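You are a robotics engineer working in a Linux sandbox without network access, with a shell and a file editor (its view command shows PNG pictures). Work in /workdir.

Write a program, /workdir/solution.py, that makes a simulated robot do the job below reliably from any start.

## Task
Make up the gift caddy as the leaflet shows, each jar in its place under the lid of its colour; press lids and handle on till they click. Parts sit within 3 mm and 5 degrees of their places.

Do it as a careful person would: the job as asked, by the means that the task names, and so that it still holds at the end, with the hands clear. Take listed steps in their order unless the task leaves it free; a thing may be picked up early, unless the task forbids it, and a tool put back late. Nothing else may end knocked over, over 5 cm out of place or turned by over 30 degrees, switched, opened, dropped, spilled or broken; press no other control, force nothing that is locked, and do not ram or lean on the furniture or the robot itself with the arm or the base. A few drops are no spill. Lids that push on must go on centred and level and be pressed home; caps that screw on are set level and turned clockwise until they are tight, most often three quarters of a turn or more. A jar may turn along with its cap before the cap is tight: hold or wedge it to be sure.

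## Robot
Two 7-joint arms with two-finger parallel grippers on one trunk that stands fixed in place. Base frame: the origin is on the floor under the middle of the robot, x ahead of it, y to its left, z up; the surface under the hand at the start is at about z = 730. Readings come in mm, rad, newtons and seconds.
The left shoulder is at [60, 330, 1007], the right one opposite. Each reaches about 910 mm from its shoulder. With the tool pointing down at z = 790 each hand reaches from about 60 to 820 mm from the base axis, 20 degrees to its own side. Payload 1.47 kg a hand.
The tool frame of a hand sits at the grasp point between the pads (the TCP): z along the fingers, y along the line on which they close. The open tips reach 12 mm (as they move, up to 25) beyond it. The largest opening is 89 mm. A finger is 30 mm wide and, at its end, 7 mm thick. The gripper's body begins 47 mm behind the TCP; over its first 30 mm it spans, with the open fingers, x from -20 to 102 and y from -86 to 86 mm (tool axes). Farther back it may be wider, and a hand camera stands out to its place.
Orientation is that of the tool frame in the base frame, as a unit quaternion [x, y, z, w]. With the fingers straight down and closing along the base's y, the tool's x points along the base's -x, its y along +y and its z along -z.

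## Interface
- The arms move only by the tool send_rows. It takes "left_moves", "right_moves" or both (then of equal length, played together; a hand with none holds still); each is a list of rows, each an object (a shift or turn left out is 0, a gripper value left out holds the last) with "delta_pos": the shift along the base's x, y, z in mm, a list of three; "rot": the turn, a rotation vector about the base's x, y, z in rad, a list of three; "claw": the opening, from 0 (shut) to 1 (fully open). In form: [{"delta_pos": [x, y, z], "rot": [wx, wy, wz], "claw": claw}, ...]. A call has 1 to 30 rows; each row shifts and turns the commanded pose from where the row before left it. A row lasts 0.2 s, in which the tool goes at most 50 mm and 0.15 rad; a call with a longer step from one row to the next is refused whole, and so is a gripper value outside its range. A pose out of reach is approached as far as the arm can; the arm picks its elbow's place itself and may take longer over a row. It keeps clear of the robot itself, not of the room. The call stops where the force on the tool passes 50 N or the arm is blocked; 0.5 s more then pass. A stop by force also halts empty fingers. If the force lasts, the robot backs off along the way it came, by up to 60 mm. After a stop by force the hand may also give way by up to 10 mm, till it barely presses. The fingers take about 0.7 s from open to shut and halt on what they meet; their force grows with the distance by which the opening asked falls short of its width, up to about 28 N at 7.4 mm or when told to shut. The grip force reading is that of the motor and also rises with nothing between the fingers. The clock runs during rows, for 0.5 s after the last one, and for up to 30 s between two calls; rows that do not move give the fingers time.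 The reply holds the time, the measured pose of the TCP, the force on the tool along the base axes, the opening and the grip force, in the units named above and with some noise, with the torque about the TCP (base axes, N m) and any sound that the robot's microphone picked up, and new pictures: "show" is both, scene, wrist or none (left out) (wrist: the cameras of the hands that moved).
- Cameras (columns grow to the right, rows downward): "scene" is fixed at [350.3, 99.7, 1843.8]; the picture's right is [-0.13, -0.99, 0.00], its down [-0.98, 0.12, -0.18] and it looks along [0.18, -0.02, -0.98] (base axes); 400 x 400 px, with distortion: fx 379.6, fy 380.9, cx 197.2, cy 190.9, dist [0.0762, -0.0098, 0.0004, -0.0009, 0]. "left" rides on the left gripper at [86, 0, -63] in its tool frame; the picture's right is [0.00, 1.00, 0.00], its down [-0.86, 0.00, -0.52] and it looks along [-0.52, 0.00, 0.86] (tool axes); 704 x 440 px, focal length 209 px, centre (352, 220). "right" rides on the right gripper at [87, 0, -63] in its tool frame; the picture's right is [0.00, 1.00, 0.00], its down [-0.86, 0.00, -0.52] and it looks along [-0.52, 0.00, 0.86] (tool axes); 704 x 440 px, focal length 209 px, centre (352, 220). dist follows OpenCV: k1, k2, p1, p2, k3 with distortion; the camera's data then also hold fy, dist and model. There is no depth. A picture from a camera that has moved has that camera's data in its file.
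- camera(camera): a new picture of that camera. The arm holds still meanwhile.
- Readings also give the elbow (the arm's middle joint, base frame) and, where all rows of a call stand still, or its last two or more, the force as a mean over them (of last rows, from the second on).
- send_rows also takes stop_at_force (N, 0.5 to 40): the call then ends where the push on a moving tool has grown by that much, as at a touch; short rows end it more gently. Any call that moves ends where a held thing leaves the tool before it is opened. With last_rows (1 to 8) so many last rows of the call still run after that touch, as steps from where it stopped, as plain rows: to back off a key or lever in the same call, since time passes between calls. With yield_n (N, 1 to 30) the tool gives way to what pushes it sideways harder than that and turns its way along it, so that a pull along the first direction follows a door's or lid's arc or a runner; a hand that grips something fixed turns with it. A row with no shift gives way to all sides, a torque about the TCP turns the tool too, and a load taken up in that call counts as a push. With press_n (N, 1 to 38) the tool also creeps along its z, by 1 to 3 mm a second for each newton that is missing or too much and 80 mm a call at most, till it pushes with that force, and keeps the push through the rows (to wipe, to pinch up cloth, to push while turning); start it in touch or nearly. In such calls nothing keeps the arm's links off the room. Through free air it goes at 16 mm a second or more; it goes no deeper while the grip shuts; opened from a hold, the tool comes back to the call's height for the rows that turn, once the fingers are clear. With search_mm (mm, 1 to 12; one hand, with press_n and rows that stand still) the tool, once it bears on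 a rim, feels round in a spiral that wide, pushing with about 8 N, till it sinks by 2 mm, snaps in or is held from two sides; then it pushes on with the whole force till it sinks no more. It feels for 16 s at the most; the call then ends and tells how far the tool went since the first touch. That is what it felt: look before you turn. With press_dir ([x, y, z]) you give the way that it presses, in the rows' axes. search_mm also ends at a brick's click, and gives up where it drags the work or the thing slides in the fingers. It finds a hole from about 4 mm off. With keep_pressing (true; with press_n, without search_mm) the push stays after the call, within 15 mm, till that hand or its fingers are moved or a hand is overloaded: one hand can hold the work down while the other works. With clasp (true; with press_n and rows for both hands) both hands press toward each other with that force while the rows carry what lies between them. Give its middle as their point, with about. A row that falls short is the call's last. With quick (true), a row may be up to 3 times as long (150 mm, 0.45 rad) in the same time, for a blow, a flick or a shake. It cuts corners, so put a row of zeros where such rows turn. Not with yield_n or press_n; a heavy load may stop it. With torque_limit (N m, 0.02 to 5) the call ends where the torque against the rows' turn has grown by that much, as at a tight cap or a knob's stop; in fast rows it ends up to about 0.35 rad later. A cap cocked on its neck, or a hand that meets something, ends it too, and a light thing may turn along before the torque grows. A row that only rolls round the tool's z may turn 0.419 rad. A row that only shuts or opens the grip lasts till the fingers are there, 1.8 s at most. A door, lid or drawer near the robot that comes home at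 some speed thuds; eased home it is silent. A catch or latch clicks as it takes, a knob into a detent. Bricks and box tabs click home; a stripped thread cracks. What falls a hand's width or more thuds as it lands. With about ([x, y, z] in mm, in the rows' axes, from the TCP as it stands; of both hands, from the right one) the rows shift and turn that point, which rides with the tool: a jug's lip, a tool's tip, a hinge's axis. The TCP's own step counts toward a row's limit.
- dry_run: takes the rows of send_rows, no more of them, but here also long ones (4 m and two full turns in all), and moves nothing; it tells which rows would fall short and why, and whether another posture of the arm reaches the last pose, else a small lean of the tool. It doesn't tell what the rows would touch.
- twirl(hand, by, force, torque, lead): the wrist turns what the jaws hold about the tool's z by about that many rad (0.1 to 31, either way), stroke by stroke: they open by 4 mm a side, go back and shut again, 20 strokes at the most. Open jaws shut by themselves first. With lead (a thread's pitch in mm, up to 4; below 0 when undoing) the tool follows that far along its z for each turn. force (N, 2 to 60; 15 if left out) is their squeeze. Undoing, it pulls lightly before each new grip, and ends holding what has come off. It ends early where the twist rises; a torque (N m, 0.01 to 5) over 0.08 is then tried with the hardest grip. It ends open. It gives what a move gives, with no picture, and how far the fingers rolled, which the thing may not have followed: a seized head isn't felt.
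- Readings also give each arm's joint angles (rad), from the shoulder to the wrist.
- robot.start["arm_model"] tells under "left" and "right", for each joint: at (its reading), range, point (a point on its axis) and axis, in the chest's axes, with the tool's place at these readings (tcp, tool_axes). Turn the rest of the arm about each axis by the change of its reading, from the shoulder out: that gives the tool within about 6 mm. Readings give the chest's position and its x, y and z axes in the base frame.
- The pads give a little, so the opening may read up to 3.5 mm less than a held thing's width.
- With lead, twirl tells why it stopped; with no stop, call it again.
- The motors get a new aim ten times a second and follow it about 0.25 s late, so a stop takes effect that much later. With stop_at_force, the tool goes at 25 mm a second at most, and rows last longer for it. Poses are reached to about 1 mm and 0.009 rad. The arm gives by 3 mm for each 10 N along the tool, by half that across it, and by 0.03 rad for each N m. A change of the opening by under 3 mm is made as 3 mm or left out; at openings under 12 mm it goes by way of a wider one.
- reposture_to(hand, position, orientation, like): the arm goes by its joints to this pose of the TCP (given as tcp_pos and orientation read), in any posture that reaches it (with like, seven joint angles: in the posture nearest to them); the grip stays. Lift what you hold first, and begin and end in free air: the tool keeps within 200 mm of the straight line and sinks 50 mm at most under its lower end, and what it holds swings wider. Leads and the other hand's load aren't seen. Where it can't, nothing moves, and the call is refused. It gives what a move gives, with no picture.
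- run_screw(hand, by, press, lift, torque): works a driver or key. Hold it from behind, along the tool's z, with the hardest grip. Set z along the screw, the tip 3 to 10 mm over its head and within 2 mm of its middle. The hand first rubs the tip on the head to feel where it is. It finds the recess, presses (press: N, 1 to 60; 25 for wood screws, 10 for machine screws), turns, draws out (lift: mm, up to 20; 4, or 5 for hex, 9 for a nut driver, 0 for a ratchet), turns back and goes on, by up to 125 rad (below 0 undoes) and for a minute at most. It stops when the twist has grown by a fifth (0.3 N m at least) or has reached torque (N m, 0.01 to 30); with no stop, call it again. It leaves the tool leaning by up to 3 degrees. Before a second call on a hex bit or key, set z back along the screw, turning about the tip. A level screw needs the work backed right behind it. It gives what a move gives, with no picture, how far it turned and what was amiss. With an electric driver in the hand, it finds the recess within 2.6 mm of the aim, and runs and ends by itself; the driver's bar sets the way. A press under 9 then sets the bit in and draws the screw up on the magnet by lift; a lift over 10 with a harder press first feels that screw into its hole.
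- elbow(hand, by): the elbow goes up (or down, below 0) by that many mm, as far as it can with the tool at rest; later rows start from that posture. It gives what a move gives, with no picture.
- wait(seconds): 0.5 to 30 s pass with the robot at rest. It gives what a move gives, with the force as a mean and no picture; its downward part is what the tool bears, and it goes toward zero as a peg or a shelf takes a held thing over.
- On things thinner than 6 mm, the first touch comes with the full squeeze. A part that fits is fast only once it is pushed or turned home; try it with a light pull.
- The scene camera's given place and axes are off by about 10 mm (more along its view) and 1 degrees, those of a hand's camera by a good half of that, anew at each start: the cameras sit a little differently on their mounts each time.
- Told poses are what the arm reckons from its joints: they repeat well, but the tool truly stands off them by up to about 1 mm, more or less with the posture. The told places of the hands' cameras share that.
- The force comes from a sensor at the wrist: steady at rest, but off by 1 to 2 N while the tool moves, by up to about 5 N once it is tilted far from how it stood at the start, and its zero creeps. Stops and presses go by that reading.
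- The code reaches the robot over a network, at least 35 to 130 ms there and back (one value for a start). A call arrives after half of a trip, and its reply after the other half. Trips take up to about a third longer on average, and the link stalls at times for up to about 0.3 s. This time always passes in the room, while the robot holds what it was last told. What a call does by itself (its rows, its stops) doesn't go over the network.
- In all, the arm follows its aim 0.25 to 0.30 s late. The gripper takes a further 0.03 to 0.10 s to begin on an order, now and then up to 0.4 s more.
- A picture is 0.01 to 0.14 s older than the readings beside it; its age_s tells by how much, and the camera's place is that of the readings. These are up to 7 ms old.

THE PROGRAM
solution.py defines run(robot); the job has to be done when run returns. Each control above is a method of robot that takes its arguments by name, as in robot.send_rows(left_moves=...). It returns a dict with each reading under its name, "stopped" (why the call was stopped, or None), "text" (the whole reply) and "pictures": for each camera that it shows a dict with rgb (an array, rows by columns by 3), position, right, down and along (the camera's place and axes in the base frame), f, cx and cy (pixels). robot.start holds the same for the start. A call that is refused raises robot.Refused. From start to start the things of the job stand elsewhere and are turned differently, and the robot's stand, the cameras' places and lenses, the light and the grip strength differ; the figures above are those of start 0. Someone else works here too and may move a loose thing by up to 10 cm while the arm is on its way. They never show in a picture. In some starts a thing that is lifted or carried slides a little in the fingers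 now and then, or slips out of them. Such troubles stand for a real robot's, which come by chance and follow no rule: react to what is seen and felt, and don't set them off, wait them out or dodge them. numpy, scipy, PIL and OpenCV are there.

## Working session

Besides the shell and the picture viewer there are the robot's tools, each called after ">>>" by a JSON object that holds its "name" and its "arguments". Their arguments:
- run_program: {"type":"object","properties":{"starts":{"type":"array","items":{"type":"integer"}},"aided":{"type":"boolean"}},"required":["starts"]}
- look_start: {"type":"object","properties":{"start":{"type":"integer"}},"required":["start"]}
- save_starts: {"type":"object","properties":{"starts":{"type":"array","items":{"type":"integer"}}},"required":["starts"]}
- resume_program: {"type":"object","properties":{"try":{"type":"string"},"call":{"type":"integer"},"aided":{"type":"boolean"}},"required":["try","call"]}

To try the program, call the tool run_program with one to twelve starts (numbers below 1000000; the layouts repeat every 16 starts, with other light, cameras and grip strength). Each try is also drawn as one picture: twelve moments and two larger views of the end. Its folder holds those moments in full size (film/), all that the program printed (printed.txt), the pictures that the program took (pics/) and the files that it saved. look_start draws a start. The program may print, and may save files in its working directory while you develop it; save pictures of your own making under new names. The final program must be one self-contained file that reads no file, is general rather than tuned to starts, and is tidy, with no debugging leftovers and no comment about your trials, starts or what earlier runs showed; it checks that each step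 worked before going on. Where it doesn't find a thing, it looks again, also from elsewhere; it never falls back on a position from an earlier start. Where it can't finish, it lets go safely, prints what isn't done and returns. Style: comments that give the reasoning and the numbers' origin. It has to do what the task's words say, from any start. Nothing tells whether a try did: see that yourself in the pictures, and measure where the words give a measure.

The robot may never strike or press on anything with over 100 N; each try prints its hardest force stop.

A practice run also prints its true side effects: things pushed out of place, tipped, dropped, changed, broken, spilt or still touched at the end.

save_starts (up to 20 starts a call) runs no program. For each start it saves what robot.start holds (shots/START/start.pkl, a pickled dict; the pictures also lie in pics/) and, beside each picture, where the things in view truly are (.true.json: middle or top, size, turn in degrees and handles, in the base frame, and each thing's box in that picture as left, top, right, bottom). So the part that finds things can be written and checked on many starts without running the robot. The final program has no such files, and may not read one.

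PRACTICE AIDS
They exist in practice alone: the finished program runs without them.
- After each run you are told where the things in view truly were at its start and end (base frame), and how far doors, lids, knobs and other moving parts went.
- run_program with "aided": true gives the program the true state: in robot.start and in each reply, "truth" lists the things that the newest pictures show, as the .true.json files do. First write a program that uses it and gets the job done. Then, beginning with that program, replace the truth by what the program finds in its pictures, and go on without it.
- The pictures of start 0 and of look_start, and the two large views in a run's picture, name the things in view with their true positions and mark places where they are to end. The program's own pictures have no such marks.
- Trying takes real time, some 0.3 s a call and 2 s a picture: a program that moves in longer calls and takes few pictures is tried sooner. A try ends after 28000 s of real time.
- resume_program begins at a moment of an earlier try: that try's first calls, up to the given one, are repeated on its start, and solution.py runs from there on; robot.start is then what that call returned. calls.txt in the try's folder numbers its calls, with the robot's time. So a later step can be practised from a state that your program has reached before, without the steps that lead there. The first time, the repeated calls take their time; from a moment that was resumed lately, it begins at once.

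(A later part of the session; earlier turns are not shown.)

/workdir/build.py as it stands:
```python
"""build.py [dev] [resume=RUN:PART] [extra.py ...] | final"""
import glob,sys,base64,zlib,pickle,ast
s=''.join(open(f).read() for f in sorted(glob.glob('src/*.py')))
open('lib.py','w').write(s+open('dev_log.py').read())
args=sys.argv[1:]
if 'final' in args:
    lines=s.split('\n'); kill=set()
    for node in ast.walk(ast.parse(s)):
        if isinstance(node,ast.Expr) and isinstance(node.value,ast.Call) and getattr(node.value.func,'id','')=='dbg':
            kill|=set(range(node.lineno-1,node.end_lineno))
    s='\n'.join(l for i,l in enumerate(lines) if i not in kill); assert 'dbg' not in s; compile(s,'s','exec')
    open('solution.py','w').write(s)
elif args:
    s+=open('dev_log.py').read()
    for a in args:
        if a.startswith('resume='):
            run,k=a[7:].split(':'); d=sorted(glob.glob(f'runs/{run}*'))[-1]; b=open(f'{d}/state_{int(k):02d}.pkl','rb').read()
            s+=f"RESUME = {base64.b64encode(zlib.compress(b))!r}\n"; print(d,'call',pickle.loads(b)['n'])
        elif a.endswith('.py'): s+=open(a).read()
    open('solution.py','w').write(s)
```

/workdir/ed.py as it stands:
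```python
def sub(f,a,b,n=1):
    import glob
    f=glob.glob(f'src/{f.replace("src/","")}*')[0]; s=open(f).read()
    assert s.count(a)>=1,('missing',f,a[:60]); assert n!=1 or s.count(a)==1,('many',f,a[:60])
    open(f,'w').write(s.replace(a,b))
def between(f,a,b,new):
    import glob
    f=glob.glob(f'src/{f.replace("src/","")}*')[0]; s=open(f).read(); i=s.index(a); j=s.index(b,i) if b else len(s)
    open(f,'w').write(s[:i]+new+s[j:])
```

View /workdir/tmp/endf.png

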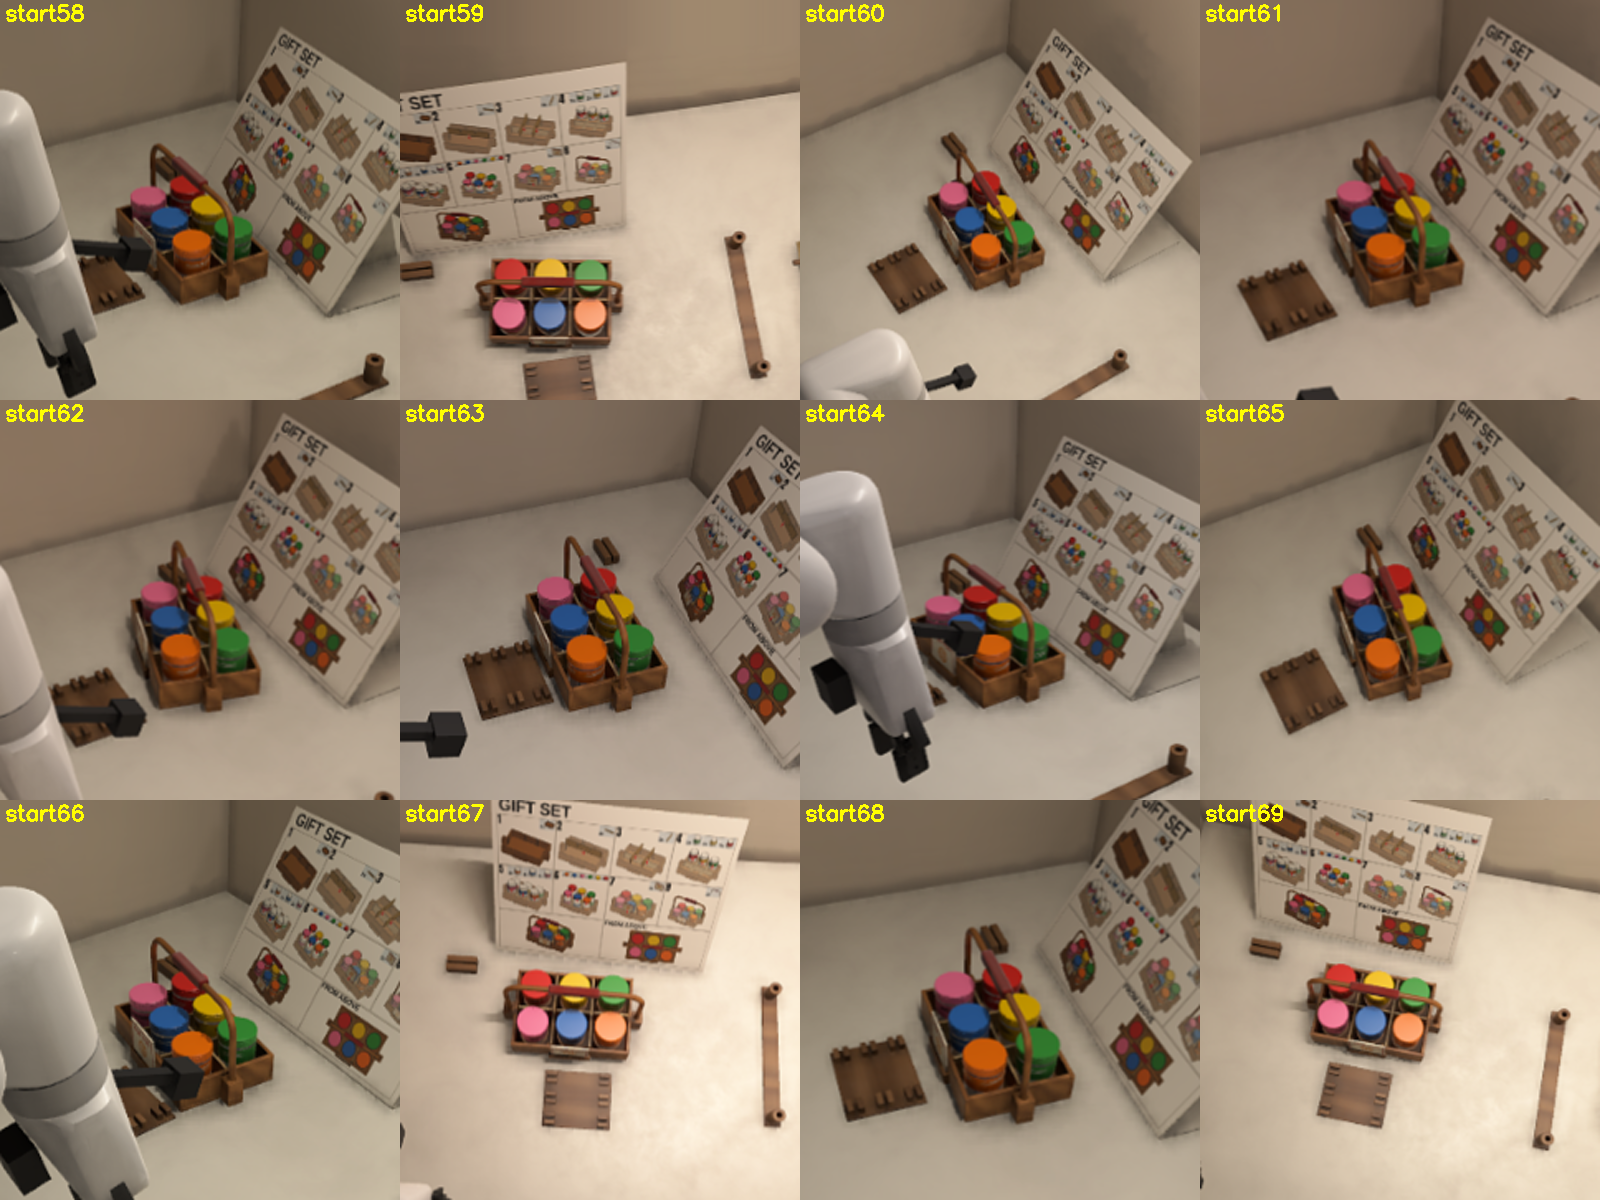

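```bash
cd /workdir && sed -n 1,400p src/90_job.py
```

```text
# ---------------------------------------------------------------- the job

class Job(Table):

    # ------------------------------------------------------------ getting about

    def way_to(self, arm, goal, then=(), like=None, styles=None):
        """An empty hand rather swings, which also sets its posture. A full one rather goes straight,
        and if it can, high enough for a load that slides."""
        obstacles = self.obstacles(arm)
        ways = (route(arm, arm.joints, arm.pose, goal, arm.skin(slide), obstacles, swings, then, like)
                for slide in ((SLIDE, 0) if arm.load else (0,)) for swings in styles or (not arm.load, bool(arm.load)))
        return next(filter(None, ways), None)

    def travel(self, arm, way):
        if not way:
            raise Trouble(f"the {arm.side} hand has no clear way")
        if not way.swings:
            arm.move(*way.up, *way.down)
        elif arm.move(*way.up) and arm.swing(way.down[0], way.joints):
            arm.move(*way.down[1:])
        elif not arm.stopped:
            # The robot has refused the swing.
            arm.move(way.up[0])
            return self.travel(arm, self.way_to(arm, way.down[-1], way.then, styles=[False]))
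        if arm.load:
            self.check_hold(arm)
        if arm.stopped or steps_between(arm.pose, way.down[-1], 12) > 1:
            raise Trouble(f"the {arm.side} hand didn't get there: {arm.stopped or 'out of reach'}")

    def retire(self, arm):
        """Takes an arm to its resting place. Where there is no way, the other arm goes first, and
        then this one goes by some place high over the table."""
        if np.linalg.norm((arm.pose - arm.rest)[:3, 3]) < 10:
            return
        way = self.way_to(arm, arm.rest)
        for mover, via in [(arm.partner, arm.partner.rest)] + [(arm, T) for T in overviews(arm)]:
            detour = not way and self.way_to(mover, via)
            if detour:
                self.travel(mover, detour)
                way = self.way_to(arm, arm.rest)
        self.travel(arm, way)

    def visit(self, arm, poses):
        """Takes the empty hand to the first of the poses that it can get to, and looks."""
        obstacles = self.obstacles(arm)
        for T in poses:
            if arm.reaches(T) and clearance(carry(T, hand_skin(89)), obstacles) > 25:
                way = self.way_to(arm, T)
                if way:
                    self.travel(arm, way)
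                    arm.grip(WIDE_OPEN)
                    return [self.look(arm)]
        return []

    def watch(self, arm, thing):
        """Has the free hand look at what the other one holds, from beside its fingers."""
        T, blind = thing.pose, arm.partner.hand() + self.solids(thing)
        points = carry(T, thing.kind.shape.edges[::6, :3])
        target = points.mean(axis=0) - 25 * UP

        def merit(tool):
            eye = carry(tool, CAMERA_AT)
            seen = ~np.any([solid.hides(eye, points) for solid in blind], axis=0)
            face_on = abs(unit(target - eye) @ thing.parent.pose[:3, 1])
            # Best is a near view of its face, from high enough to see into the caddy as well.
            return seen.mean() * (0.3 + face_on) / np.linalg.norm(target - eye) * (eye[2] - TABLE) ** 0.5

        bearings = arm.bearing(target) + np.arange(-60, 61, 15)
        poses = [outlook(target, *how) for how in itertools.product(bearings, (35, 45, 55), (230, 290))]
        return self.visit(arm, sorted(poses, key=merit, reverse=True))

    def lookouts(self, place):
        """The hands that are free to look at a place, the nearer one first."""
        free = [arm for arm in self.arms if not arm.load]
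        return sorted(free, key=lambda arm: np.linalg.norm(place - arm.linkage.shoulder))

    def tour(self, arm, stops):
        """The views from some stops, each a list of poses to choose from."""
        if not arm.partner.load:
            self.retire(arm.partner)
        return [view for poses in stops for view in self.visit(arm, poses)]

    def search_at(self, thing, T, looks=2):
        """The sightings of a thing from three sides of where it is thought to be. One that lies off
        to the side counts half, and is followed up."""
        place = carry(T, thing.kind.shape.middle)
        arm = self.lookouts(place)[0]
        views = self.tour(arm, [outlooks(arm, place, aside) for aside in (0, -50, 50)])
        if not views:
            return []
        plan = Plan(views, place[:2] - 250, place[:2] + 250)
        # What falls may have pushed its neighbours away.
        for part in self.jars + self.lids:
            if (part is not thing and not part.parent and np.linalg.norm(part.pose[:3, 3] - place) < 220
                    and self.fitted(part, views, dict(x=4, y=4))[1] < FAINT):
                for merit, moved in self.locate(part, plan, thing):
                    if merit > SURE:
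                        part.lay(moved)
        found = self.locate(thing, plan)
        for merit, T in found:
            if looks > 1 and np.linalg.norm((carry(T, thing.kind.shape.middle) - place)[:2]) > 40:
                return [(merit / 2, T)] + self.search_at(thing, T, looks - 1)
        return found

    def find_again(self, thing):
        """Searches for a thing at its last place; while it shows at best faintly, also from all over
        the table. Only what can roll gets farther than 250 mm: someone moves a thing by 100 mm at most."""
        dbg("find again", thing.name)
        found = self.search_at(thing, thing.pose)
        where = WHOLE_TOP if thing.upright_kind.is_round else (thing.pose[:2, 3] - 250, thing.pose[:2, 3] + 250)
        for arm in self.lookouts(thing.pose[:3, 3]):
            if not any(merit > SURE for merit, _ in found):
                views = self.tour(arm, [[T] for T in overviews(arm)])
                for merit, T in self.locate(thing, Plan(views, *where)) if views else ():
                    found += [(merit / 2, T)] + self.search_at(thing, T)
        merit, T = max(found, key=lambda seen: seen[0], default=(0, None))
        if merit < SURE / 2:
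            raise Trouble(f"can't find the {thing.name}")
        thing.lay(T)
        dbg("found", thing.name, round(tilt_of(thing.pose)), thing.pose[:3, 3].round(), truth=(thing, thing.pose))

    # ------------------------------------------------------------ taking and leaving

    def check_hold(self, arm):
        thing = arm.load
        if arm.opening < 0.5 * thing.kind.width:
            # The arm stops about half a second after a thing has left it.
            place = thing.pose[:2, 3] + np.clip((thing.origin - thing.pose)[:2, 3], -70, 70)
            thing.lay(pose((*place, thing.origin[2, 3]), thing.origin[:3, :3]))
            arm.load, thing.lost = None, True
            raise Trouble(f"the {thing.name} slipped out of the fingers")

    def choose(self, thing, start, goals, arms=None, kind=None):
        """How a thing is most easily taken at the start and put at one of the goals; None if it
        can't be. In a tight spot a round thing is also tried from the sides between the usual ones."""
        kind, arms = kind or thing.kind, arms or [arm for arm in self.arms if not arm.load]
        asides = (0, 5, -5) if kind.is_round else (0,)
        return next(filter(None, (self.best_choice(thing, kind, arms, start, goals, aside) for aside in asides)), None)

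    def best_choice(self, thing, kind, arms, start, goals, aside):
        options = []
        poses = [T @ standing(0, 0, 0, aside) @ turn for T in kind.as_gripped(start) for turn in kind.turns]
        goals = [goal @ turn for goal in goals for turn in kind.turns]
        for arm in arms:
            # The other arm will go out of the way, unless it still holds the thing.
            before, after = (self.obstacles(arm, thing, other_rests=rests) for rests in (not arm.partner.load, True))
            for grasp in kind.grasps:
                takes = [(cost, T) for cost, T in easiest(arm, poses, grasp, kind.gaps[0], before, 3)
                         if can_close(T @ grasp, kind, before)]
                puts = takes and easiest(arm, goals, grasp, kind.gaps[1], after, 3)
                # A grasp is the safer the deeper, the nearer the middle and the more square-on it is.
                risk = np.linalg.norm(grasp[:3, 3]) / 8 + 40 * (1 - np.abs(grasp[:3, 1]).max())
                options += [(a + b + risk + np.linalg.norm(turn_between(A, B)) / 2, arm, before, after, grasp, A, B)
                            for a, A in takes for b, B in puts]
        for cost, arm, before, after, grasp, A, B in sorted(options, key=lambda option: option[0])[:12]:
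            above, over = backed(A @ grasp, RISE), raised(B @ grasp, RISE)
            loaded = np.vstack([hand_skin(kind.width), carry(inverse(grasp), kind.shape.skin)])
            # Either the arm begins in a usual posture, or in that which leads to one at the goal.
            backward = (way[-1] for q in itertools.islice(arm.linkage.postures(over), 1)
                        for way in [straight(arm, q, over, above)] if way)
            empty = hand_skin(kind.gaps[0])
            for joints in itertools.chain(itertools.islice(arm.linkage.postures(above), 2), backward):
                if (route(arm, joints, above, over, loaded, after, False, [B @ grasp]) and
                        route(arm, arm.rest_joints, arm.rest, above, empty, before, True, [A @ grasp], joints)):
                    dbg(f"{thing.name}: {arm.side} cost {cost:.1f} tilt {180 - tilt_of(A @ grasp):.0f} x {grasp[0, 3]:.0f}",
                        f"yaw {yaw_of(A @ grasp):.0f} -> {yaw_of(B @ grasp):.0f}", joints)
                    return Choice(arm, kind, grasp, inverse(start) @ A, joints, B)
        return None

    def free_spots(self, thing, rests, count):
        """A thing's poses on some bare places with room for the fingers, the handiest first."""
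        spots = np.array(list(itertools.product(range(400, 701, 30), range(-270, 391, 30), [TABLE + 8])))
        solids, skin = self.solids(thing) + self.ground[:1], thing.kind.shape.skin
        room = np.min([solid.distance(spots) for solid in solids], axis=0)
        # Half way to the caddy both arms are likely to reach it.
        aim = (thing.pose + 2 * self.caddy.pose)[:3, 3] / 3 * (0.75, 1, 1)
        poses = ([standing(x, y, TABLE) @ rest for rest in rests]
                 for x, y, _ in sorted(spots[room > 62], key=lambda spot: np.linalg.norm(spot - aim)))
        fitting = ([T for T in group if thing.upright_kind.is_round or clearance(carry(T, skin), solids) > 20]
                   for group in poses)
        return sum(itertools.islice(filter(None, fitting), 0, 3 * count, 3), [])

    def move_aside(self, thing, suits):
        """Sets a loose thing down on a bare spot that suits; tells whether there was a way."""
        stays_put = thing.kind.is_round or thing.kind.lies is not None
        grips = [thing.kind, thing.kind.spare] * (stays_put and not thing.parent)
        for grip, goal in itertools.product(filter(None, grips), self.free_spots(thing, thing.kind.rests, 10)):
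            choice = self.choose(thing, thing.pose, [goal], kind=grip)
            if choice and suits(choice.goal):
                dbg("aside", thing.name)
                self.take(thing, choice)
                self.set_down(choice.arm, [choice.goal])
                return True
        return False

    def strokes(self, thing, gain):
        """The directions (degrees) in which a drag would give a thing that much more room, or bring it
        in from afar; the best first, each with the points on the thing where it may begin."""
        points, others = carry(thing.pose, thing.kind.shape.skin[:, :3]), self.solids(thing) + self.ground[:1]

        def merit(shift):
            gaps = np.min([solid.distance(points + shift) for solid in others], axis=0)
            return gaps.clip(max=30).mean() + 3 * min(0, gaps.min()) - 0.3 * max(0, (points + shift)[:, 0].mean() - 700)

        along = thing.pose[:3, 2 if thing in self.jars else 0]
        yaws = np.degrees(np.arctan2(along[1], along[0])) + np.arange(0, 360, 20)
        merits = {yaw: np.mean([merit(far * spin(UP, yaw) @ X) for far in np.linspace(DRAG / 5, DRAG, 5)]) - merit(0)
                  for yaw in yaws if all(abs(wrapped(yaw - other)) > 30 for other in thing.futile)}
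        middle = carry(thing.pose, thing.kind.paint[:, :3].mean(axis=0))
        for yaw, aside in itertools.product(sorted(merits, key=merits.get, reverse=True)[:5], (0, 12, -12)):
            # A jar rolls half as far as the tips go, so they begin a little behind its top.
            above = middle + spin(UP, yaw) @ (-10, aside, 50)
            depth = 100 * min(solid.entry(above, [above - 100 * UP])[0] for solid in thing.solids())
            if depth < 100 and merits[yaw] > gain:
                yield yaw, above - depth * UP

    def drag(self, thing, gain):
        """Presses the shut fingertips on a thing that lies, and draws it some way over the table.
        Tells whether there was a way with such a gain."""
        if thing.parent or thing.kind is JARS or not thing.colour:
            return False
        for (yaw, spot), lean, arm in itertools.product(self.strokes(thing, gain), (0, 15, 30, 45, 58, 68), self.arms):
            shift, obstacles = DRAG * spin(UP, yaw) @ X, self.obstacles(arm, thing, other_rests=True)
            starts = [fingertips_on(spot, tool_axes(yaw + turn, lean)) for turn in range(0, 360, 30)]
            for _, T in easiest(arm, starts, pose(), 0, obstacles, 7):
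                if all(easiest(arm, [shifted(T, share * shift)], pose(), 0, obstacles, 1) for share in (0.5, 1)):
                    dbg("  drag", arm.side, T[:3, 3], shift, lean, round(yaw_of(T)))
                    was, thing.lost = thing.pose, True
                    self.retire(arm.partner)
                    arm.grip(0)
                    self.travel(arm, self.way_to(arm, backed(T, RISE), [T, shifted(T, shift)]))
                    if not arm.move(raised(T, 10), raised(T, -22), step=5, guard=3):
                        dbg("   touch", (arm.pose - T)[:3, 3], arm.force - arm.idle_force)
                        arm.wipe(shift)
                        dbg("   wiped", (arm.pose - T)[:3, 3], arm.force - arm.idle_force)
                    arm.move(backed(arm.pose, RISE), step=15)
                    thing.put(shifted(was, shift))
                    self.find_again(thing)
                    thing.futile = thing.futile + [yaw] if steps_between(was, thing.pose, 12) == 1 else []
                    return True
        return False

    def make_room(self, thing):
        """Does what it can to give the fingers room at a thing, and tells whether it could. A short
        divider may go in before its twin; the nearest jar or lid can go to a bare spot."""
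        skin = carry(thing.pose, thing.kind.shape.skin)
        loose = [part for part in self.parts if part is not thing and not part.parent]
        gaps = {part: clearance(skin, part.solids(), 90) for part in loose}
        near = sorted((part for part in gaps if gaps[part] < 90), key=gaps.get)
        for part in near:
            if part.kind is thing.upright_kind is SHORT and gaps[part] < 40 and self.to_place(part, part.pose):
                self.install(part)
                return True
        moves = (self.move_aside(part, lambda T: clearance(skin, part.kind.shape.at(T), 100) == 100) for part in near)
        return self.drag(thing, 3) or any(moves) or self.drag(thing, -1)

    def take_by(self, thing, method, failure):
        """Takes a thing by the choice that the method gives for its pose. Where there is none, the
        thing is first set down where there is one, or else its neighbours are taken away."""
        for _ in range(16):
            choice = method(thing.pose)
            if choice:
                self.take(thing, choice)
                return choice
            if thing.parent in self.arms or not (self.move_aside(thing, method) or self.make_room(thing)):
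                break
        raise Impasse(failure)

    def set_upright(self, thing):
        """Takes up a thing that has fallen over. A jar or lid is set on a bare spot, turned as far as
        one grip can turn it. Anything else stays in the hand: pinched by its top if that still
        leans on something, or else as it lies, for the other hand to take it over."""
        failure = f"no hand can set the {thing.name} upright"
        if thing.kind.righted:
            choice = self.take_by(
                thing, lambda start: self.choose(thing, start, self.free_spots(thing, thing.kind.righted, 3)), failure)
            return self.set_down(choice.arm, [choice.goal])
        givers = [arm for arm in self.arms if self.to_place(thing, MEETINGS[0], [arm.partner])]

        def choices(start):
            if tilt_of(start) < 66:
                yield self.to_place(thing, start)
            for arm in givers:
                # The longer end has to point to the other hand.
                grasps = [grasp for grasp in thing.kind.grasps if grasp[0, 3] * arm.sign > 0]
                yield self.choose(thing, start, MEETINGS, [arm], dataclasses.replace(thing.kind, grasps=grasps))

        self.take_by(thing, lambda start: next(filter(None, choices(start)), None), failure)

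    def offer(self, thing):
        """Holds a thing upright in mid-air so that the other hand can take it, and has that one look."""
        giver, grasp = thing.parent, inverse(thing.local)
        self.retire(giver.partner)
        for _, goal in easiest(giver, MEETINGS, grasp, thing.kind.width, self.obstacles(giver), 12):
            way = self.way_to(giver, goal @ grasp)
            if way:
                self.travel(giver, way)
                if self.to_place(thing, thing.pose):
                    break
        self.refit(thing, [self.look(giver)] + self.watch(giver.partner, thing), TUMBLING)

    def to_place(self, thing, start, arms=None):
        return self.choose(thing, start, [self.seat_of(thing)], arms, thing.upright_kind)

    def fetch(self, thing):
        """Takes a thing so that it can go to its place."""
        for _ in range(6):
            held, upright = thing.parent in self.arms, thing.kind is thing.upright_kind
            if held and upright:
                return
            if held:
                self.offer(thing)
            if held or upright:
                failure = f"no hand can take the {thing.name} to its place"
                self.take_by(thing, functools.partial(self.to_place, thing), failure)
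            else:
                self.set_upright(thing)
        raise Trouble(f"the {thing.name} doesn't stay upright")

    def set_down(self, arm, spots):
        """Puts the load on the table, at the easiest of some spots."""
        thing = arm.load
        spot = self.hover(arm, spots, 30)
        if self.lower(arm, spot) > SLIDE:
            self.fixtures.append(cylinder(30, 0, SLIDE).placed(standing(*thing.pose[:2, 3], TABLE)))
            raise Trouble(f"something is in the way of the {thing.name}")
        self.let_go(arm, None)
        thing.lay(pose((*thing.pose[:2, 3], spot[2, 3]), spot[:3, :3]))
        thing.lost = not self.refit(thing, [self.look(arm)], dict(x=8, y=8, yaw=3))
        if thing.lost:
            self.find_again(thing)

    def take(self, thing, choice):
        arm, kind, grasp, turn, giver = choice.arm, choice.kind, choice.grasp, choice.turn, choice.arm.partner
        if not giver.load:
            self.retire(giver)
        arm.grip(kind.gaps[0])
        T = thing.pose @ turn @ grasp
        approach = functools.partial(self.way_to, arm, backed(T, RISE), [T], choice.joints)
        way = approach(styles=[True])
        if not way:
            self.retire(arm)
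        self.travel(arm, way or approach())
        spans = dict(x=8, y=8) if kind.is_round else dict(x=8, y=6, yaw=2)
        if not self.refit(thing, [self.look(arm)], spans) and not giver.load:
            thing.lost = True
            raise Trouble(f"the {thing.name} has been moved")
        T, above = thing.pose @ turn @ grasp, arm.pose
        arrived = arm.move(backed(T, RISE - 5), backed(T, -kind.sink), step=5, guard=4) or (arm.pose - T)[2, 3] < 2
        if arrived:
            arm.grip(0)
        if not arrived or abs(arm.opening - kind.width) > min(3.5, kind.width / 2):
            dbg("  no grip", arm.opening, arm.stopped, (T - arm.pose)[:3, 3])
            arm.grip(kind.gaps[0])
            arm.move(above)
            raise Trouble(f"the fingers missed the {thing.name}")
        # The pads centre it between them and square it up; along them it stays where it stood.
        slip = (inverse(arm.pose) @ T)[:3, 3] * (1, 0, 1)
        thing.origin, given_gap = thing.origin if giver.load else thing.pose, thing.kind.gaps[1]
        thing.parent, thing.local, thing.kind = arm, pose(slip) @ inverse(grasp), kind
        arm.load, arm.clicked, arm.mishaps = thing, False, 0
        dbg("  gripped", arm.opening, slip, arm.force - arm.idle_force)
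        if giver.load:
            # It draws back along its fingers till they are clear, and then level.
            giver.load, clear = None, giver.pose @ pose(-20 * UP)
            giver.grip(given_gap)
            giver.move(clear, shifted(clear, -70 * unit(clear[:3, 2] * (1, 1, 0))), step=15)
            self.retire(giver)
        elif not kind.is_round and not arm.move(backed(arm.pose, 15), step=5, guard=20):
            dbg("  stuck", arm.force - arm.idle_force)
            self.check_hold(arm)
            self.let_go(arm, None)
            raise Trouble(f"the {thing.name} sticks in its stand")

    def let_go(self, arm, parent):
        thing = arm.load
        thing.put(thing.pose, parent)
        arm.load = None
        arm.grip(thing.kind.gaps[1])
        arm.move(backed(arm.pose, RISE), step=15)

    def hover(self, arm, goals, height, back=0):
        """Brings the load to that height above the easiest of some goals and, if wished, a little
        back so that it hides less. Gives that goal, turned as it suits the arm."""
        thing, obstacles = arm.load, self.obstacles(arm)
        grasp, kind = inverse(thing.local), thing.kind
        # Tips that have sunk to the table in taking it will meet the table first again.
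        goals = [raised(goal, kind.sink) @ turn for goal in goals for turn in kind.turns]
        puts = easiest(arm, goals, grasp, kind.gaps[1], obstacles, 24, spare=0)
        for _, T in sorted(puts, key=lambda put: put[0] + np.linalg.norm(turn_between(thing.pose, put[1])) / 2):
            above = drawn_in(arm, shifted(T, height * UP - back * T[:3, 0]) @ grasp)
            way = clearance(carry(above, arm.skin()), obstacles) > 0 and self.way_to(arm, above, [T @ grasp])
            if way:
                self.travel(arm, way)
                return raised(T, -kind.sink)
        raise Trouble(f"the {thing.name} can't be brought to its place")
```

```bash
cd /workdir && sed -n 400,720p src/90_job.py
```

```text
    def bring(self, arm, clear_of, back=0):
        """Brings the load over its place, clear of things of that height, and looks. Gives the turn
        in which it is to go in, and the views."""
        seat = self.seat_of(arm.load)
        return inverse(seat) @ self.hover(arm, [seat], TABLE + clear_of + HOVER - seat[2, 3], back), self.sight(arm)

    def in_hand(self, arm, views):
        """The load's pose as the views show it, and whether it has slid between the pads. That
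        counts only where it fits the pictures clearly better than the grasp as it was made."""
        thing, is_round = arm.load, arm.load.kind.is_round
        pads = arm.pose @ pose((0, 0, tip_length(thing.kind.width) - 8))
        kept = self.fitted(thing, views, dict(x=3, z=4, pitch=3), pads)
        guesses = [raised(thing.pose, -by) for by in np.linspace(0, SLIDE, 3)]
        if arm.mishaps and not is_round:
            # What has caught on something may also have been pushed along or turned.
            guesses += [pads @ pose(x * X, spin(Y, pitch)) @ inverse(pads) @ thing.pose
                        for x, pitch in itertools.product((-12, 0, 12), repeat=2)]
        fits = (self.fitted(thing, views, dict(x=7, z=7, pitch=7), pads, T) for T in guesses)
        slid = max(fits, key=lambda pair: pair[1])
        has_slid = slid[1] > max(kept[1] + (0.12 if is_round else 0.04), 0.6 * SURE)
        dbg("  in hand", len(views), round(kept[1], 2), round(slid[1], 2), "SLID" * has_slid, (slid[0] - thing.pose)[:3, 3], truth=(thing, thing.pose))
        return (slid if has_slid else kept)[0], has_slid

    def sight(self, arm):
        """Looks where the caddy is now and how the load sits in the fingers. Gives the views.

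        The hand's own camera sees a flat part edge-on and tells depth to only 3 mm. So the other
        hand comes to look from the side, but for a jar or lid that has had no mishap and shows no slide."""
        thing, views = arm.load, [self.look(arm)]
        doubted = arm.mishaps or not thing.kind.is_round
        if doubted or self.in_hand(arm, views)[1]:
            views += self.watch(arm.partner, thing)
            T, has_slid = self.in_hand(arm, views)
            thing.put(T if has_slid or doubted else thing.pose, arm)
            dbg("  held", truth=(thing, thing.pose))
        if thing is self.handle:
            self.refit(thing, views, dict(x=1, y=1, z=1, roll=0.5, pitch=0.5, yaw=0.5))
        known, spans = self.caddy.pose, dict(x=8, y=8, yaw=3)
        if not self.refit(self.caddy, views, spans):
            # Either it has been moved, or the light is poor.
            self.find_again(self.caddy)
            if steps_between(known, self.caddy.pose, 10) > 1:
                raise Trouble("the caddy has been moved")
            self.caddy.put(self.fitted(self.caddy, views, spans)[0])
        return views

    def confirm(self, part, hands, spans):
        """Checks that a part sits in the caddy as it was meant to; in doubt also from another side.
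        The pictures tell its height to about 3 mm."""
        meant, views = part.local, [self.look(hand) for hand in hands]
        for aside in (None, -30 * hands[0].sign):
            part.local = meant
            if aside:
                views += self.visit(hands[0], outlooks(hands[0], part.pose[:3, 3], aside))
            self.refit(self.caddy, views, dict(x=5, y=5, yaw=2))
            seen = self.refit(part, views, spans)
            if seen and carry(part.local - meant, part.kind.shape.skin)[:, 2].max() < 5:
                return
        part.lost = not seen
        raise Trouble(f"the {part.name} doesn't sit right")

    def lower(self, arm, goal, guard=4):
        """Moves the load to a pose, gently, and tells how far above it the load has stopped."""
        thing = arm.load
        arm.move(raised(goal, -1.5) @ inverse(thing.local), step=3, guard=guard)
        self.check_hold(arm)
        dbg("  lowered", (thing.pose - goal)[:3, 3], arm.force - arm.idle_force, bool(arm.stopped))
        return (thing.pose - goal)[2, 3]

    def line_up(self, arm, goal, *heights):
        thing = arm.load
        arm.move(*[raised(goal, height) @ inverse(thing.local) for height in heights], step=5, guard=4)
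        self.check_hold(arm)

    # ------------------------------------------------------------ the steps

    def seat_of(self, thing):
        """The pose in which the hand lets a thing go at its place."""
        T = raised(self.caddy.pose @ thing.seat, CARD_FALL * (thing is self.card))
        return pose(T[:3, 3]) if thing.upright_kind.is_round else T

    def is_seated(self, part):
        """Whether a flat part stands in its slot, or a jar anywhere in its cell."""
        kind, seat = part.upright_kind, self.caddy.pose @ part.seat
        corners = list(itertools.product((-kind.half, kind.half), [0], (0, 40)))
        miss = min(np.linalg.norm(carry(part.pose - seat @ turn, corners), axis=1).max() for turn in kind.turns)
        return miss < (12 if kind is JARS else 5) and kind not in (LIDS, HANDLES)

    def turn_caddy(self, home):
        """Takes the caddy and sets it down near its home, facing the robot as nearly as one
        hand can manage. The handle goes in most easily with the caddy at -8 degrees."""
        caddy = self.caddy
        left = abs(wrapped(yaw_of(caddy.pose) + 8))
        stages = 0, -16, 8, -24, 16, 24, -156, 156, -164, 164
        yaws = [-8] + [yaw for yaw in stages if abs(wrapped(yaw + 8)) < left - 5]
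        for yaw, shift in itertools.product(yaws, itertools.product((-15, -30, 0), (0, 15, -15, 30))):
            goal = standing(*(home + shift), TABLE, yaw)
            clear = clearance(carry(goal, CADDY.skin), self.solids(caddy) + self.ground[:1]) > 10
            choice = clear and self.choose(caddy, caddy.pose, [goal])
            if choice:
                dbg("caddy goal", shift, yaw)
                self.take(caddy, choice)
                return self.set_down(choice.arm, [goal])
        raise Trouble("no hand can turn the caddy")

    def face_caddy(self):
        """Sets the empty caddy anew if its pocket faces away, where no hand could slot the card in,
        or if the handle, which takes the longest reach, could not be brought to it with a little to
        spare. So far out an arm barely spans half a turn, so it may go by stages."""
        home = self.caddy.pose[:2, 3]
        for _ in range(3):
            nudged = self.caddy.pose @ standing(4, 0, 0, 2)
            if abs(yaw_of(nudged)) < 30 and self.choose(self.handle, self.handle.pose, [nudged @ self.handle.seat]):
                return
            self.persist(self.turn_caddy, home)

    def put_jar(self, arm, jar):
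        turn, _ = self.bring(arm, FLOOR + JAR_HEIGHT)
        seat = self.seat_of(jar) @ turn
        self.line_up(arm, seat, (jar.pose - seat)[2, 3] - 3, 8)
        if arm.stopped or self.lower(arm, seat) > 8:
            raise Trouble(f"the {jar.name} doesn't go into its cell")
        self.let_go(arm, self.caddy)
        jar.put(pose((*jar.pose[:2, 3], TABLE + FLOOR)), self.caddy)
        self.confirm(jar, [arm], dict(x=8, y=8))

    def put_lid(self, arm, lid):
        jar = self.jars[self.lids.index(lid)]
        turn, views = self.bring(arm, LIDS_TOP, back=60)
        self.refit(jar, views, dict(x=8, y=8))
        home = pose(jar.pose[:3, 3] + LID_HOME * UP) @ turn
        self.line_up(arm, home, (lid.pose - home)[2, 3] - 2, 16)
        # A lid that has slid over the neck stops 2 mm short of home, one on the neck's rim 10 mm.
        if arm.stopped or self.lower(arm, home) > 6.5:
            raise Trouble(f"the {lid.name} caught on the jar's rim")
        clicked, grip = arm.press(22, 7), arm.pose
        self.let_go(arm, self.caddy)
        lid.put(pose((*lid.pose[:2, 3], home[2, 3])), self.caddy)
        if not clicked:
            self.push_home(arm, lid, LID_HEIGHT)
        self.centre(arm, lid, grip)
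        jar.put(raised(lid.pose, -LID_HOME), self.caddy)

    def centre(self, arm, lid, grip):
        """A jar has 7 mm of play in its cell, so it is shifted by its closed lid till it stands in
        the middle. Lid and caddy are measured in one picture, and the hand returns to the very
        pose that it gripped in; that way the camera's own errors drop out."""
        for tries_left in range(3, -1, -1):
            arm.move(raised(grip, RISE))
            left_at, views = lid.pose, [self.look(arm)]
            seen = self.refit(self.caddy, views, dict(x=5, y=5, yaw=2)) and self.refit(lid, views, dict(x=9, y=9))
            miss, sprung = ((T - lid.pose)[:3, 3] * (1, 1, 0) for T in (self.seat_of(lid), left_at))
            dbg("  miss", miss, seen, truth=(lid, self.seat_of(lid)))
            if not seen or np.linalg.norm(miss) < 1.3 or not tries_left:
                break
            if np.linalg.norm(sprung) > 3:
                grip = shifted(grip, -sprung)
            if arm.move(raised(grip, RISE - 10), grip, step=5, guard=4):
                arm.grip(0)
                grip = shifted(arm.pose, miss)
                arm.move(raised(arm.pose, 4), raised(grip, 4), grip, step=3, guard=12)
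                lid.put(shifted(lid.pose, miss), self.caddy)
                grip = arm.pose
                arm.grip(LIDS.gaps[1])
        if np.linalg.norm(miss) > 3:
            print(f"The {lid.name} stands {np.linalg.norm(miss):.0f} mm off its place.")

    def put_flat(self, arm, part):
        """Slots in a divider or the card. Each is only 2 or 3 mm shorter than its slot, so one
        corner goes in first, a little inside; that end is then laid against the slot's end, drawn
        back by the play, and the other end let down. The card also slides down the caddy's wall."""
        is_card = part is self.card
        mouth, play = (POCKET_TOP - POCKET_FLOOR - CARD_FALL, 1.5) if is_card else (RIM - FLOOR, 1.0)
        turn, _ = self.bring(arm, LIDS_TOP if is_card else RIM)
        seat, end = self.seat_of(part) @ turn, -np.sign(part.local[0, 0])
        slope = np.degrees(5.5 / part.kind.half)    # 11 mm between the two corners

        def at(along, height, tipped=1, across=2 * is_card):
            tip = swung(Y, end * slope * tipped, end * part.kind.half * X)
            return seat @ pose((end * along, across, height)) @ tip @ inverse(part.local)

        clear = (part.pose - seat)[2, 3] - 3
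        entered = arm.move(at(-2.5, clear, 1, -5 * is_card), at(-2.5, mouth + 6, 1, -5 * is_card), step=5, guard=4)
        entered = entered and arm.move(at(-2.5, mouth + 5), at(-2.5, mouth - 7), step=2, guard=6)
        dbg("  entered", entered, (inverse(seat) @ part.pose)[:3, 3], arm.force - arm.idle_force)
        if entered:
            arm.move(at(play + 1.5, mouth - 7), step=2, guard=6)
            dbg("  flush", (inverse(seat) @ part.pose)[:3, 3], arm.force - arm.idle_force, bool(arm.stopped))
            seat = shifted(seat, seat[:3, 0] * end * 1.5)
            arm.move(at(0, mouth - 7), at(0, mouth - 7, 0), step=2, guard=6)
            dbg("  level", (inverse(seat) @ part.pose)[:3, 3], arm.force - arm.idle_force, bool(arm.stopped))
        if not entered or self.lower(arm, seat, guard=8) > 5:
            raise Trouble(f"the {part.name} doesn't go into its slot")
        self.let_go(arm, self.caddy)
        part.local = part.seat @ turn
        self.confirm(part, [arm, arm.partner], dict(x=3, y=1, z=6, roll=3, pitch=3))
        part.local = part.seat @ turn

    def put_handle(self, arm, handle):
        turn, _ = self.bring(arm, SOCKET_TOP)
        seat = self.seat_of(handle) @ turn
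        self.line_up(arm, seat, (handle.pose - seat)[2, 3] - 3)
        # The sockets leave each leg 1 mm of play; if one lands on the rim, the hand feels around.
        for x, y, yaw in ((0, 0, 0), (1.4, 0, 0), (-1.4, 0, 0), (0, 1.4, 0), (0, -1.4, 0), (0, 0, 0.6), (0, 0, -0.6)):
            self.line_up(arm, seat @ standing(x, y, 0, yaw), SOCKET_TOP - HANDLE_HOME + 6)
            if self.lower(arm, seat @ standing(x, y, 0, yaw)) < 8:
                break
        else:
            raise Trouble("the handle doesn't go into its sockets")
        clicked = arm.press(22, 5)
        self.let_go(arm, self.caddy)
        handle.put(seat, self.caddy)
        if not clicked:
            self.push_home(arm, handle, BAR + 8)

    def push_home(self, arm, thing, top):
        """Presses on the middle of a thing's top with the shut fingertips, for a catch that takes
        more than the pads' friction passes on."""
        for lean in (0, 6, 12):
            touch = fingertips_on(carry(thing.pose, top * UP), arm.pose[:3, :3] @ spin(Y, lean))
            if arm.reaches(raised(touch, 15)):
                break
        arm.grip(0)
        arm.move(raised(touch, 15), raised(touch, -4), step=3, guard=4)
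        dbg("  tips on", (arm.pose - touch)[:3, 3], arm.force - arm.idle_force)
        clicked = arm.press(38, 8)
        arm.move(raised(touch, RISE - 20))
        arm.grip(thing.kind.gaps[1])
        if not clicked:
            raise Trouble(f"the {thing.name} didn't click")

    def install(self, part):
        put = (self.put_jar if part in self.jars else self.put_lid if part in self.lids
               else self.put_handle if part is self.handle else self.put_flat)
        if not part.parent and self.is_seated(part):
            # It was out of sight for a while, or has fallen into its place.
            part.put(pose((*part.pose[:2, 3], TABLE + part.seat[2, 3]), part.pose[:3, :3]), self.caddy)
        else:
            self.fetch(part)
            put(part.parent, part)
        part.done = True

    def regroup(self, keep):
        """Gets ready for another try. A jar or lid is set down, to be gripped anew, unless it is the
        one to keep and has failed only once in this grip; a divider, which won't stay standing, after
        three failures. Then all that has gone astray is looked for."""
        for arm in self.arms:
            thing = arm.load
            if thing:
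                self.check_hold(arm)
            if (thing in self.jars + self.lids and (thing not in keep or thing.kind.righted or arm.mishaps > 1)
                    or thing in self.dividers and arm.mishaps > 2):
                rests = thing.kind.righted if thing.kind.righted and arm.mishaps < 2 else thing.kind.rests
                self.set_down(arm, self.free_spots(thing, rests, 4))
        for thing in [self.caddy] + self.parts:
            if thing.lost:
                self.find_again(thing)

    def persist(self, step, *how):
        """Tries a step up to ten times."""
        for tries_left in range(9, -1, -1):
            try:
                self.regroup(how)
                return step(*how)
            except Trouble as trouble:
                dbg("TROUBLE", trouble)
                if not tries_left or isinstance(trouble, Impasse):
                    raise
                for arm in self.arms:
                    if arm.load:
                        arm.mishaps += 1
                        arm.move(raised(arm.pose, 25), step=10, guard=10)

    def stand_down(self):
        """Puts what a hand still holds back where it came from, or else on a bare spot, and takes both hands away."""
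        for arm in self.arms:
            thing = arm.load
            for spots in ([thing.origin], self.free_spots(thing, thing.kind.rests, 10)) if thing else ():
                with contextlib.suppress(Trouble, self.robot.Refused):
                    if arm.load:
                        self.lower(arm, self.hover(arm, spots, 25))
                        self.let_go(arm, None)
            with contextlib.suppress(Trouble, self.robot.Refused):
                self.retire(arm)

    def run(self):
        try:
            self.survey()
            self.face_caddy()
            for part in self.parts:
                if not part.done:
                    self.persist(self.install, part)
        except Exception as trouble:
            # Whatever has gone wrong, the hands still have to let go safely.
            dbg("STOPPED", __import__("traceback").format_exc())
            print(f"Stopped: {trouble}. Not in place: {', '.join(part.name for part in self.parts if not part.done)}.")
        self.stand_down()


def run(robot):
    Job(robot).run()
```

```bash
cd /workdir && awk '$2>=380 && $2<=580' runs/038_start61/calls.txt | awk '{printf "%s:%s%s ", $1,$2,substr($4,1,1)}'; echo; ls runs/038_start61/pics/*.png | sed 's/.*\///;s/.png//' | tr '\n' ' '
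```

```text
170:382.8r 171:383.8s 172:390.6s 173:395.2r 174:396.7s 175:399.5s 176:403.3s 177:404.6s 178:405.9s 179:407.9r 180:409.3s 181:410.7s 182:411.8s 183:415.0r 184:416.0s 185:422.1s 186:423.6s 187:425.6r 188:427.1s 189:430.2s 190:434.0s 191:435.4s 192:436.9s 193:440.7r 194:442.0s 195:443.4s 196:444.5s 197:447.5r 198:448.6s 199:454.7s 200:456.2s 201:458.2r 202:459.6s 203:462.5s 204:466.4s 205:467.8s 206:469.1s 207:470.9r 208:472.1s 209:473.6s 210:474.6s 211:477.6r 212:478.7s 213:486.8s 214:488.5s 215:490.2r 216:492.4s 217:493.5s 218:496.1s 219:497.9s 220:499.2s 221:506.2s 222:509.4s 223:512.3s 224:514.1s 225:515.4s 226:516.5s 227:519.1s 228:520.7s 229:522.9r 230:524.2s 231:525.3s 232:528.0s 233:529.8s 234:531.0s 235:537.6s 236:540.5s 237:541.7s 238:543.1s 239:544.2s 240:547.1s 241:548.5s 242:552.3r 243:553.5s 244:554.6s 245:557.3s 246:559.1s 247:562.9s 248:564.0s 249:568.6s 250:570.0s 251:571.1s 252:572.4s 253:573.5s 254:575.9s 255:578.0r 256:579.1s 
000_left 000_right 000_scene 006_left 009_left 012_left 014_left 017_left 019_left 022_left 026_right 028_right 031_right 033_right 036_right 038_right 041_right 046_left 048_left 051_left 054_left 057_left 059_left 062_left 066_right 068_right 071_right 073_right 076_right 078_right 081_right 087_left 093_left 095_right 105_left 106_right 113_left 119_left 121_right 130_left 131_right 136_left 142_left 144_right 153_left 154_right 161_left 165_left 171_left 176_left 181_left 186_left 192_left 198_left 201_left 203_left 205_left 217_left 220_left 233_left 235_left 248_left 250_left 256_left 266_left 271_left 280_left 285_left 289_left 295_left 299_left 303_left 308_left 314_left 318_left 323_left 329_left 333_left 338_left 343_left 348_left 361_left 367_left 373_right 377_right 387_right 392_left 396_left 407_left 413_left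 417_left 421_left 431_left 437_right 444_right 448_left 452_left 464_left 468_left 472_left 487_left 490_left 495_left 498_right 506_left 507_right 516_right 521_right 524_left 
```

```bash
cd /workdir && python - <<'EOF'
import cv2,numpy as np
N=[181,186,192,198,201,203,205,217,220,233,235,248]
T=[]
for n in N:
    im=cv2.resize(cv2.imread(f'runs/038_start61/pics/{n:03d}_left.png'),(528,330)); cv2.putText(im,str(n),(5,20),0,0.7,(0,255,255),2); T.append(im)
cv2.imwrite('tmp/m.png',np.vstack([np.hstack(T[i:i+3]) for i in range(0,12,3)]))
EOF
```

```text
(no output)
```

View /workdir/tmp/m.png

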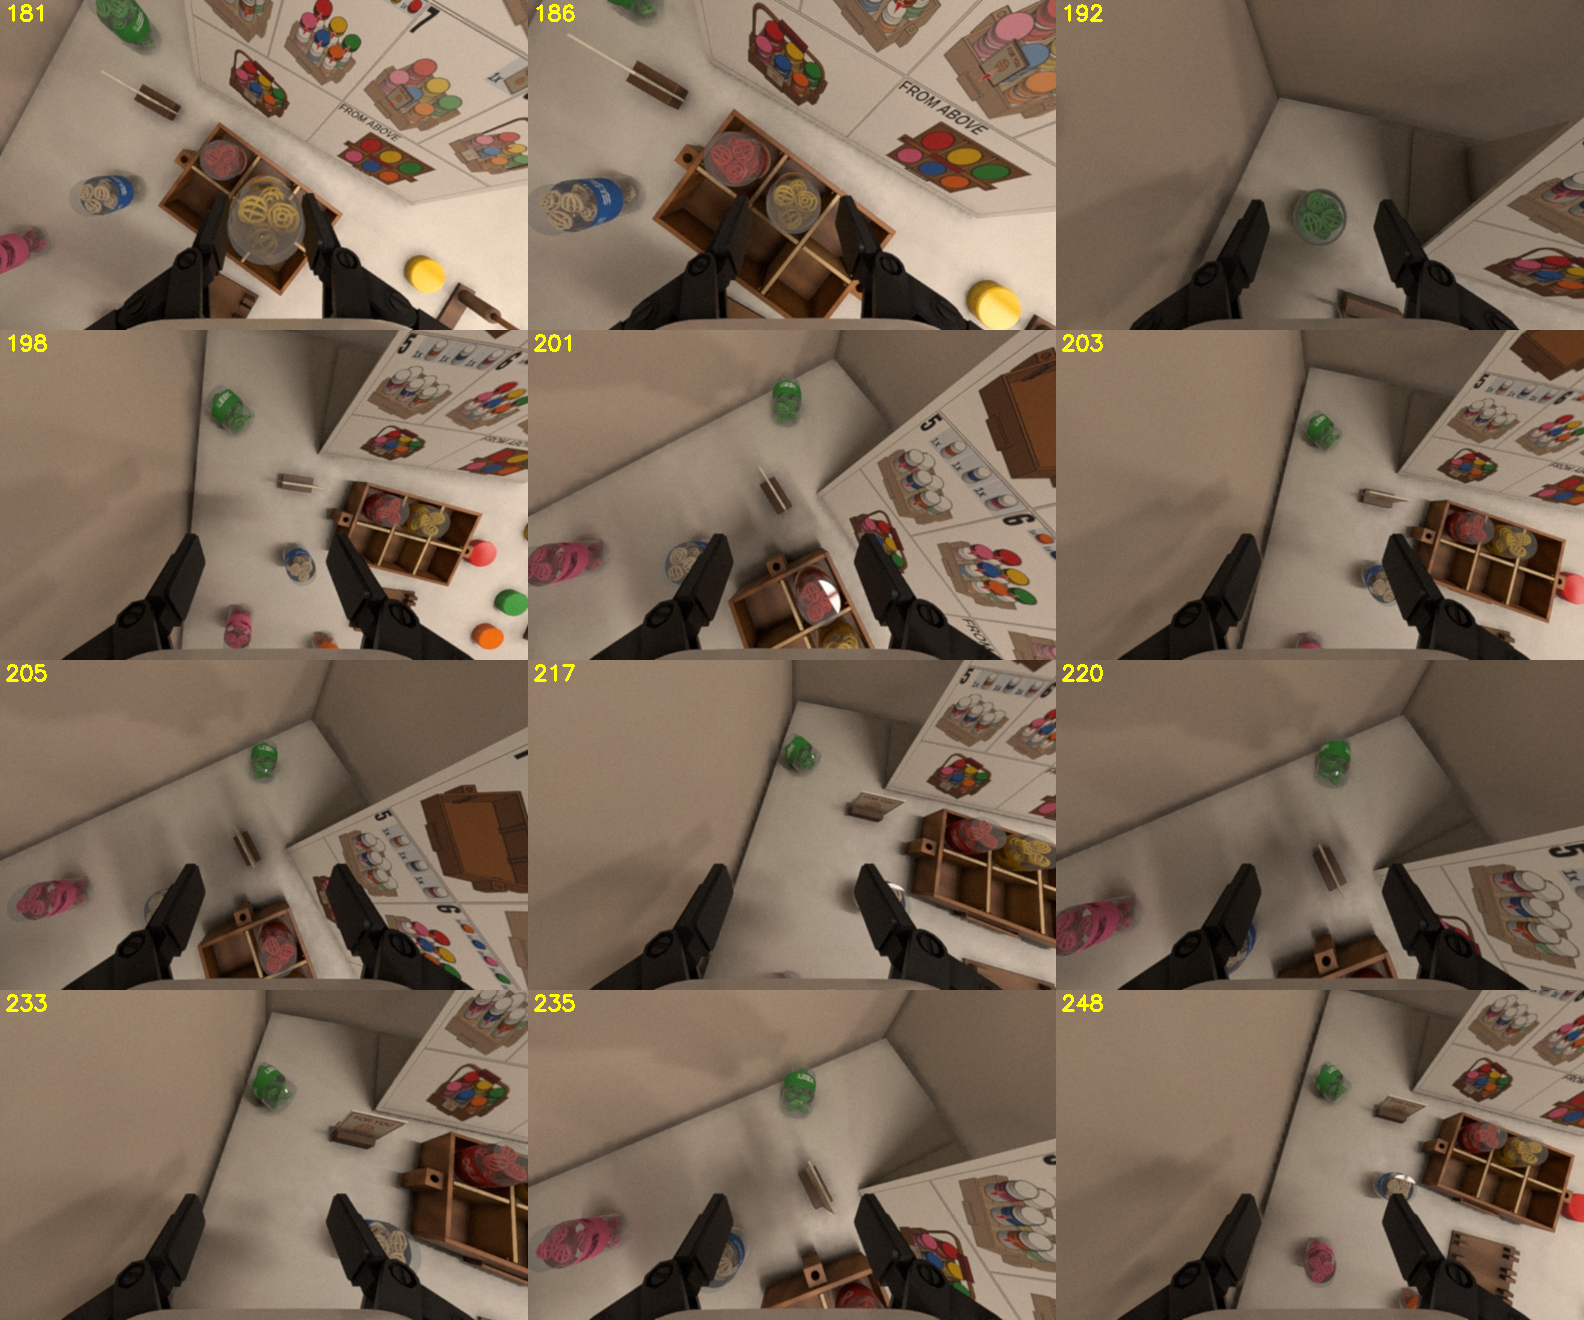

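```bash
cd /workdir && cat > tmp/e7.py <<'EOF'
from ed import *
sub('90','''                if not tries_left or isinstance(trouble, Impasse):
                    raise
''','''                if not tries_left or isinstance(trouble, Impasse):
                    raise
                print(f"Trying again, as {trouble}.")
''')
EOF
PYTHONPATH=. python tmp/e7.py && python build.py final && python -c "import solution" && diff old/solution_038.py solution.py; grep -n "raise Trouble\|raise Impasse" solution.py
```

```text
2327a2328
>                 print(f"Trying again, as {trouble}.")
1375:        raise Trouble("can't find the " + ", ".join(missing))
1699:            raise Trouble(f"the {arm.side} hand has no clear way")
1711:            raise Trouble(f"the {arm.side} hand didn't get there: {arm.stopped or 'out of reach'}")
1800:            raise Trouble(f"can't find the {thing.name}")
1812:            raise Trouble(f"the {thing.name} slipped out of the fingers")
1942:        raise Impasse(failure)
1993:        raise Trouble(f"the {thing.name} doesn't stay upright")
2001:            raise Trouble(f"something is in the way of the {thing.name}")
2022:            raise Trouble(f"the {thing.name} has been moved")
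2030:            raise Trouble(f"the fingers missed the {thing.name}")
2045:            raise Trouble(f"the {thing.name} sticks in its stand")
2068:        raise Trouble(f"the {thing.name} can't be brought to its place")
2110:                raise Trouble("the caddy has been moved")
2127:        raise Trouble(f"the {part.name} doesn't sit right")
2169:        raise Trouble("no hand can turn the caddy")
2187:            raise Trouble(f"the {jar.name} doesn't go into its cell")
2200:            raise Trouble(f"the {lid.name} caught on the jar's rim")
2254:            raise Trouble(f"the {part.name} doesn't go into its slot")
2270:            raise Trouble("the handle doesn't go into its sockets")
2290:            raise Trouble(f"the {thing.name} didn't click")
```

```bash
cd /workdir && sed -i 's/Trying again, as {trouble}/Trying again: {trouble}/' src/90_job.py && python build.py final && python -c "import solution" && diff old/solution_038.py solution.py; cp solution.py old/solution_039.py
```

```text
2327a2328
>                 print(f"Trying again: {trouble}.")
```

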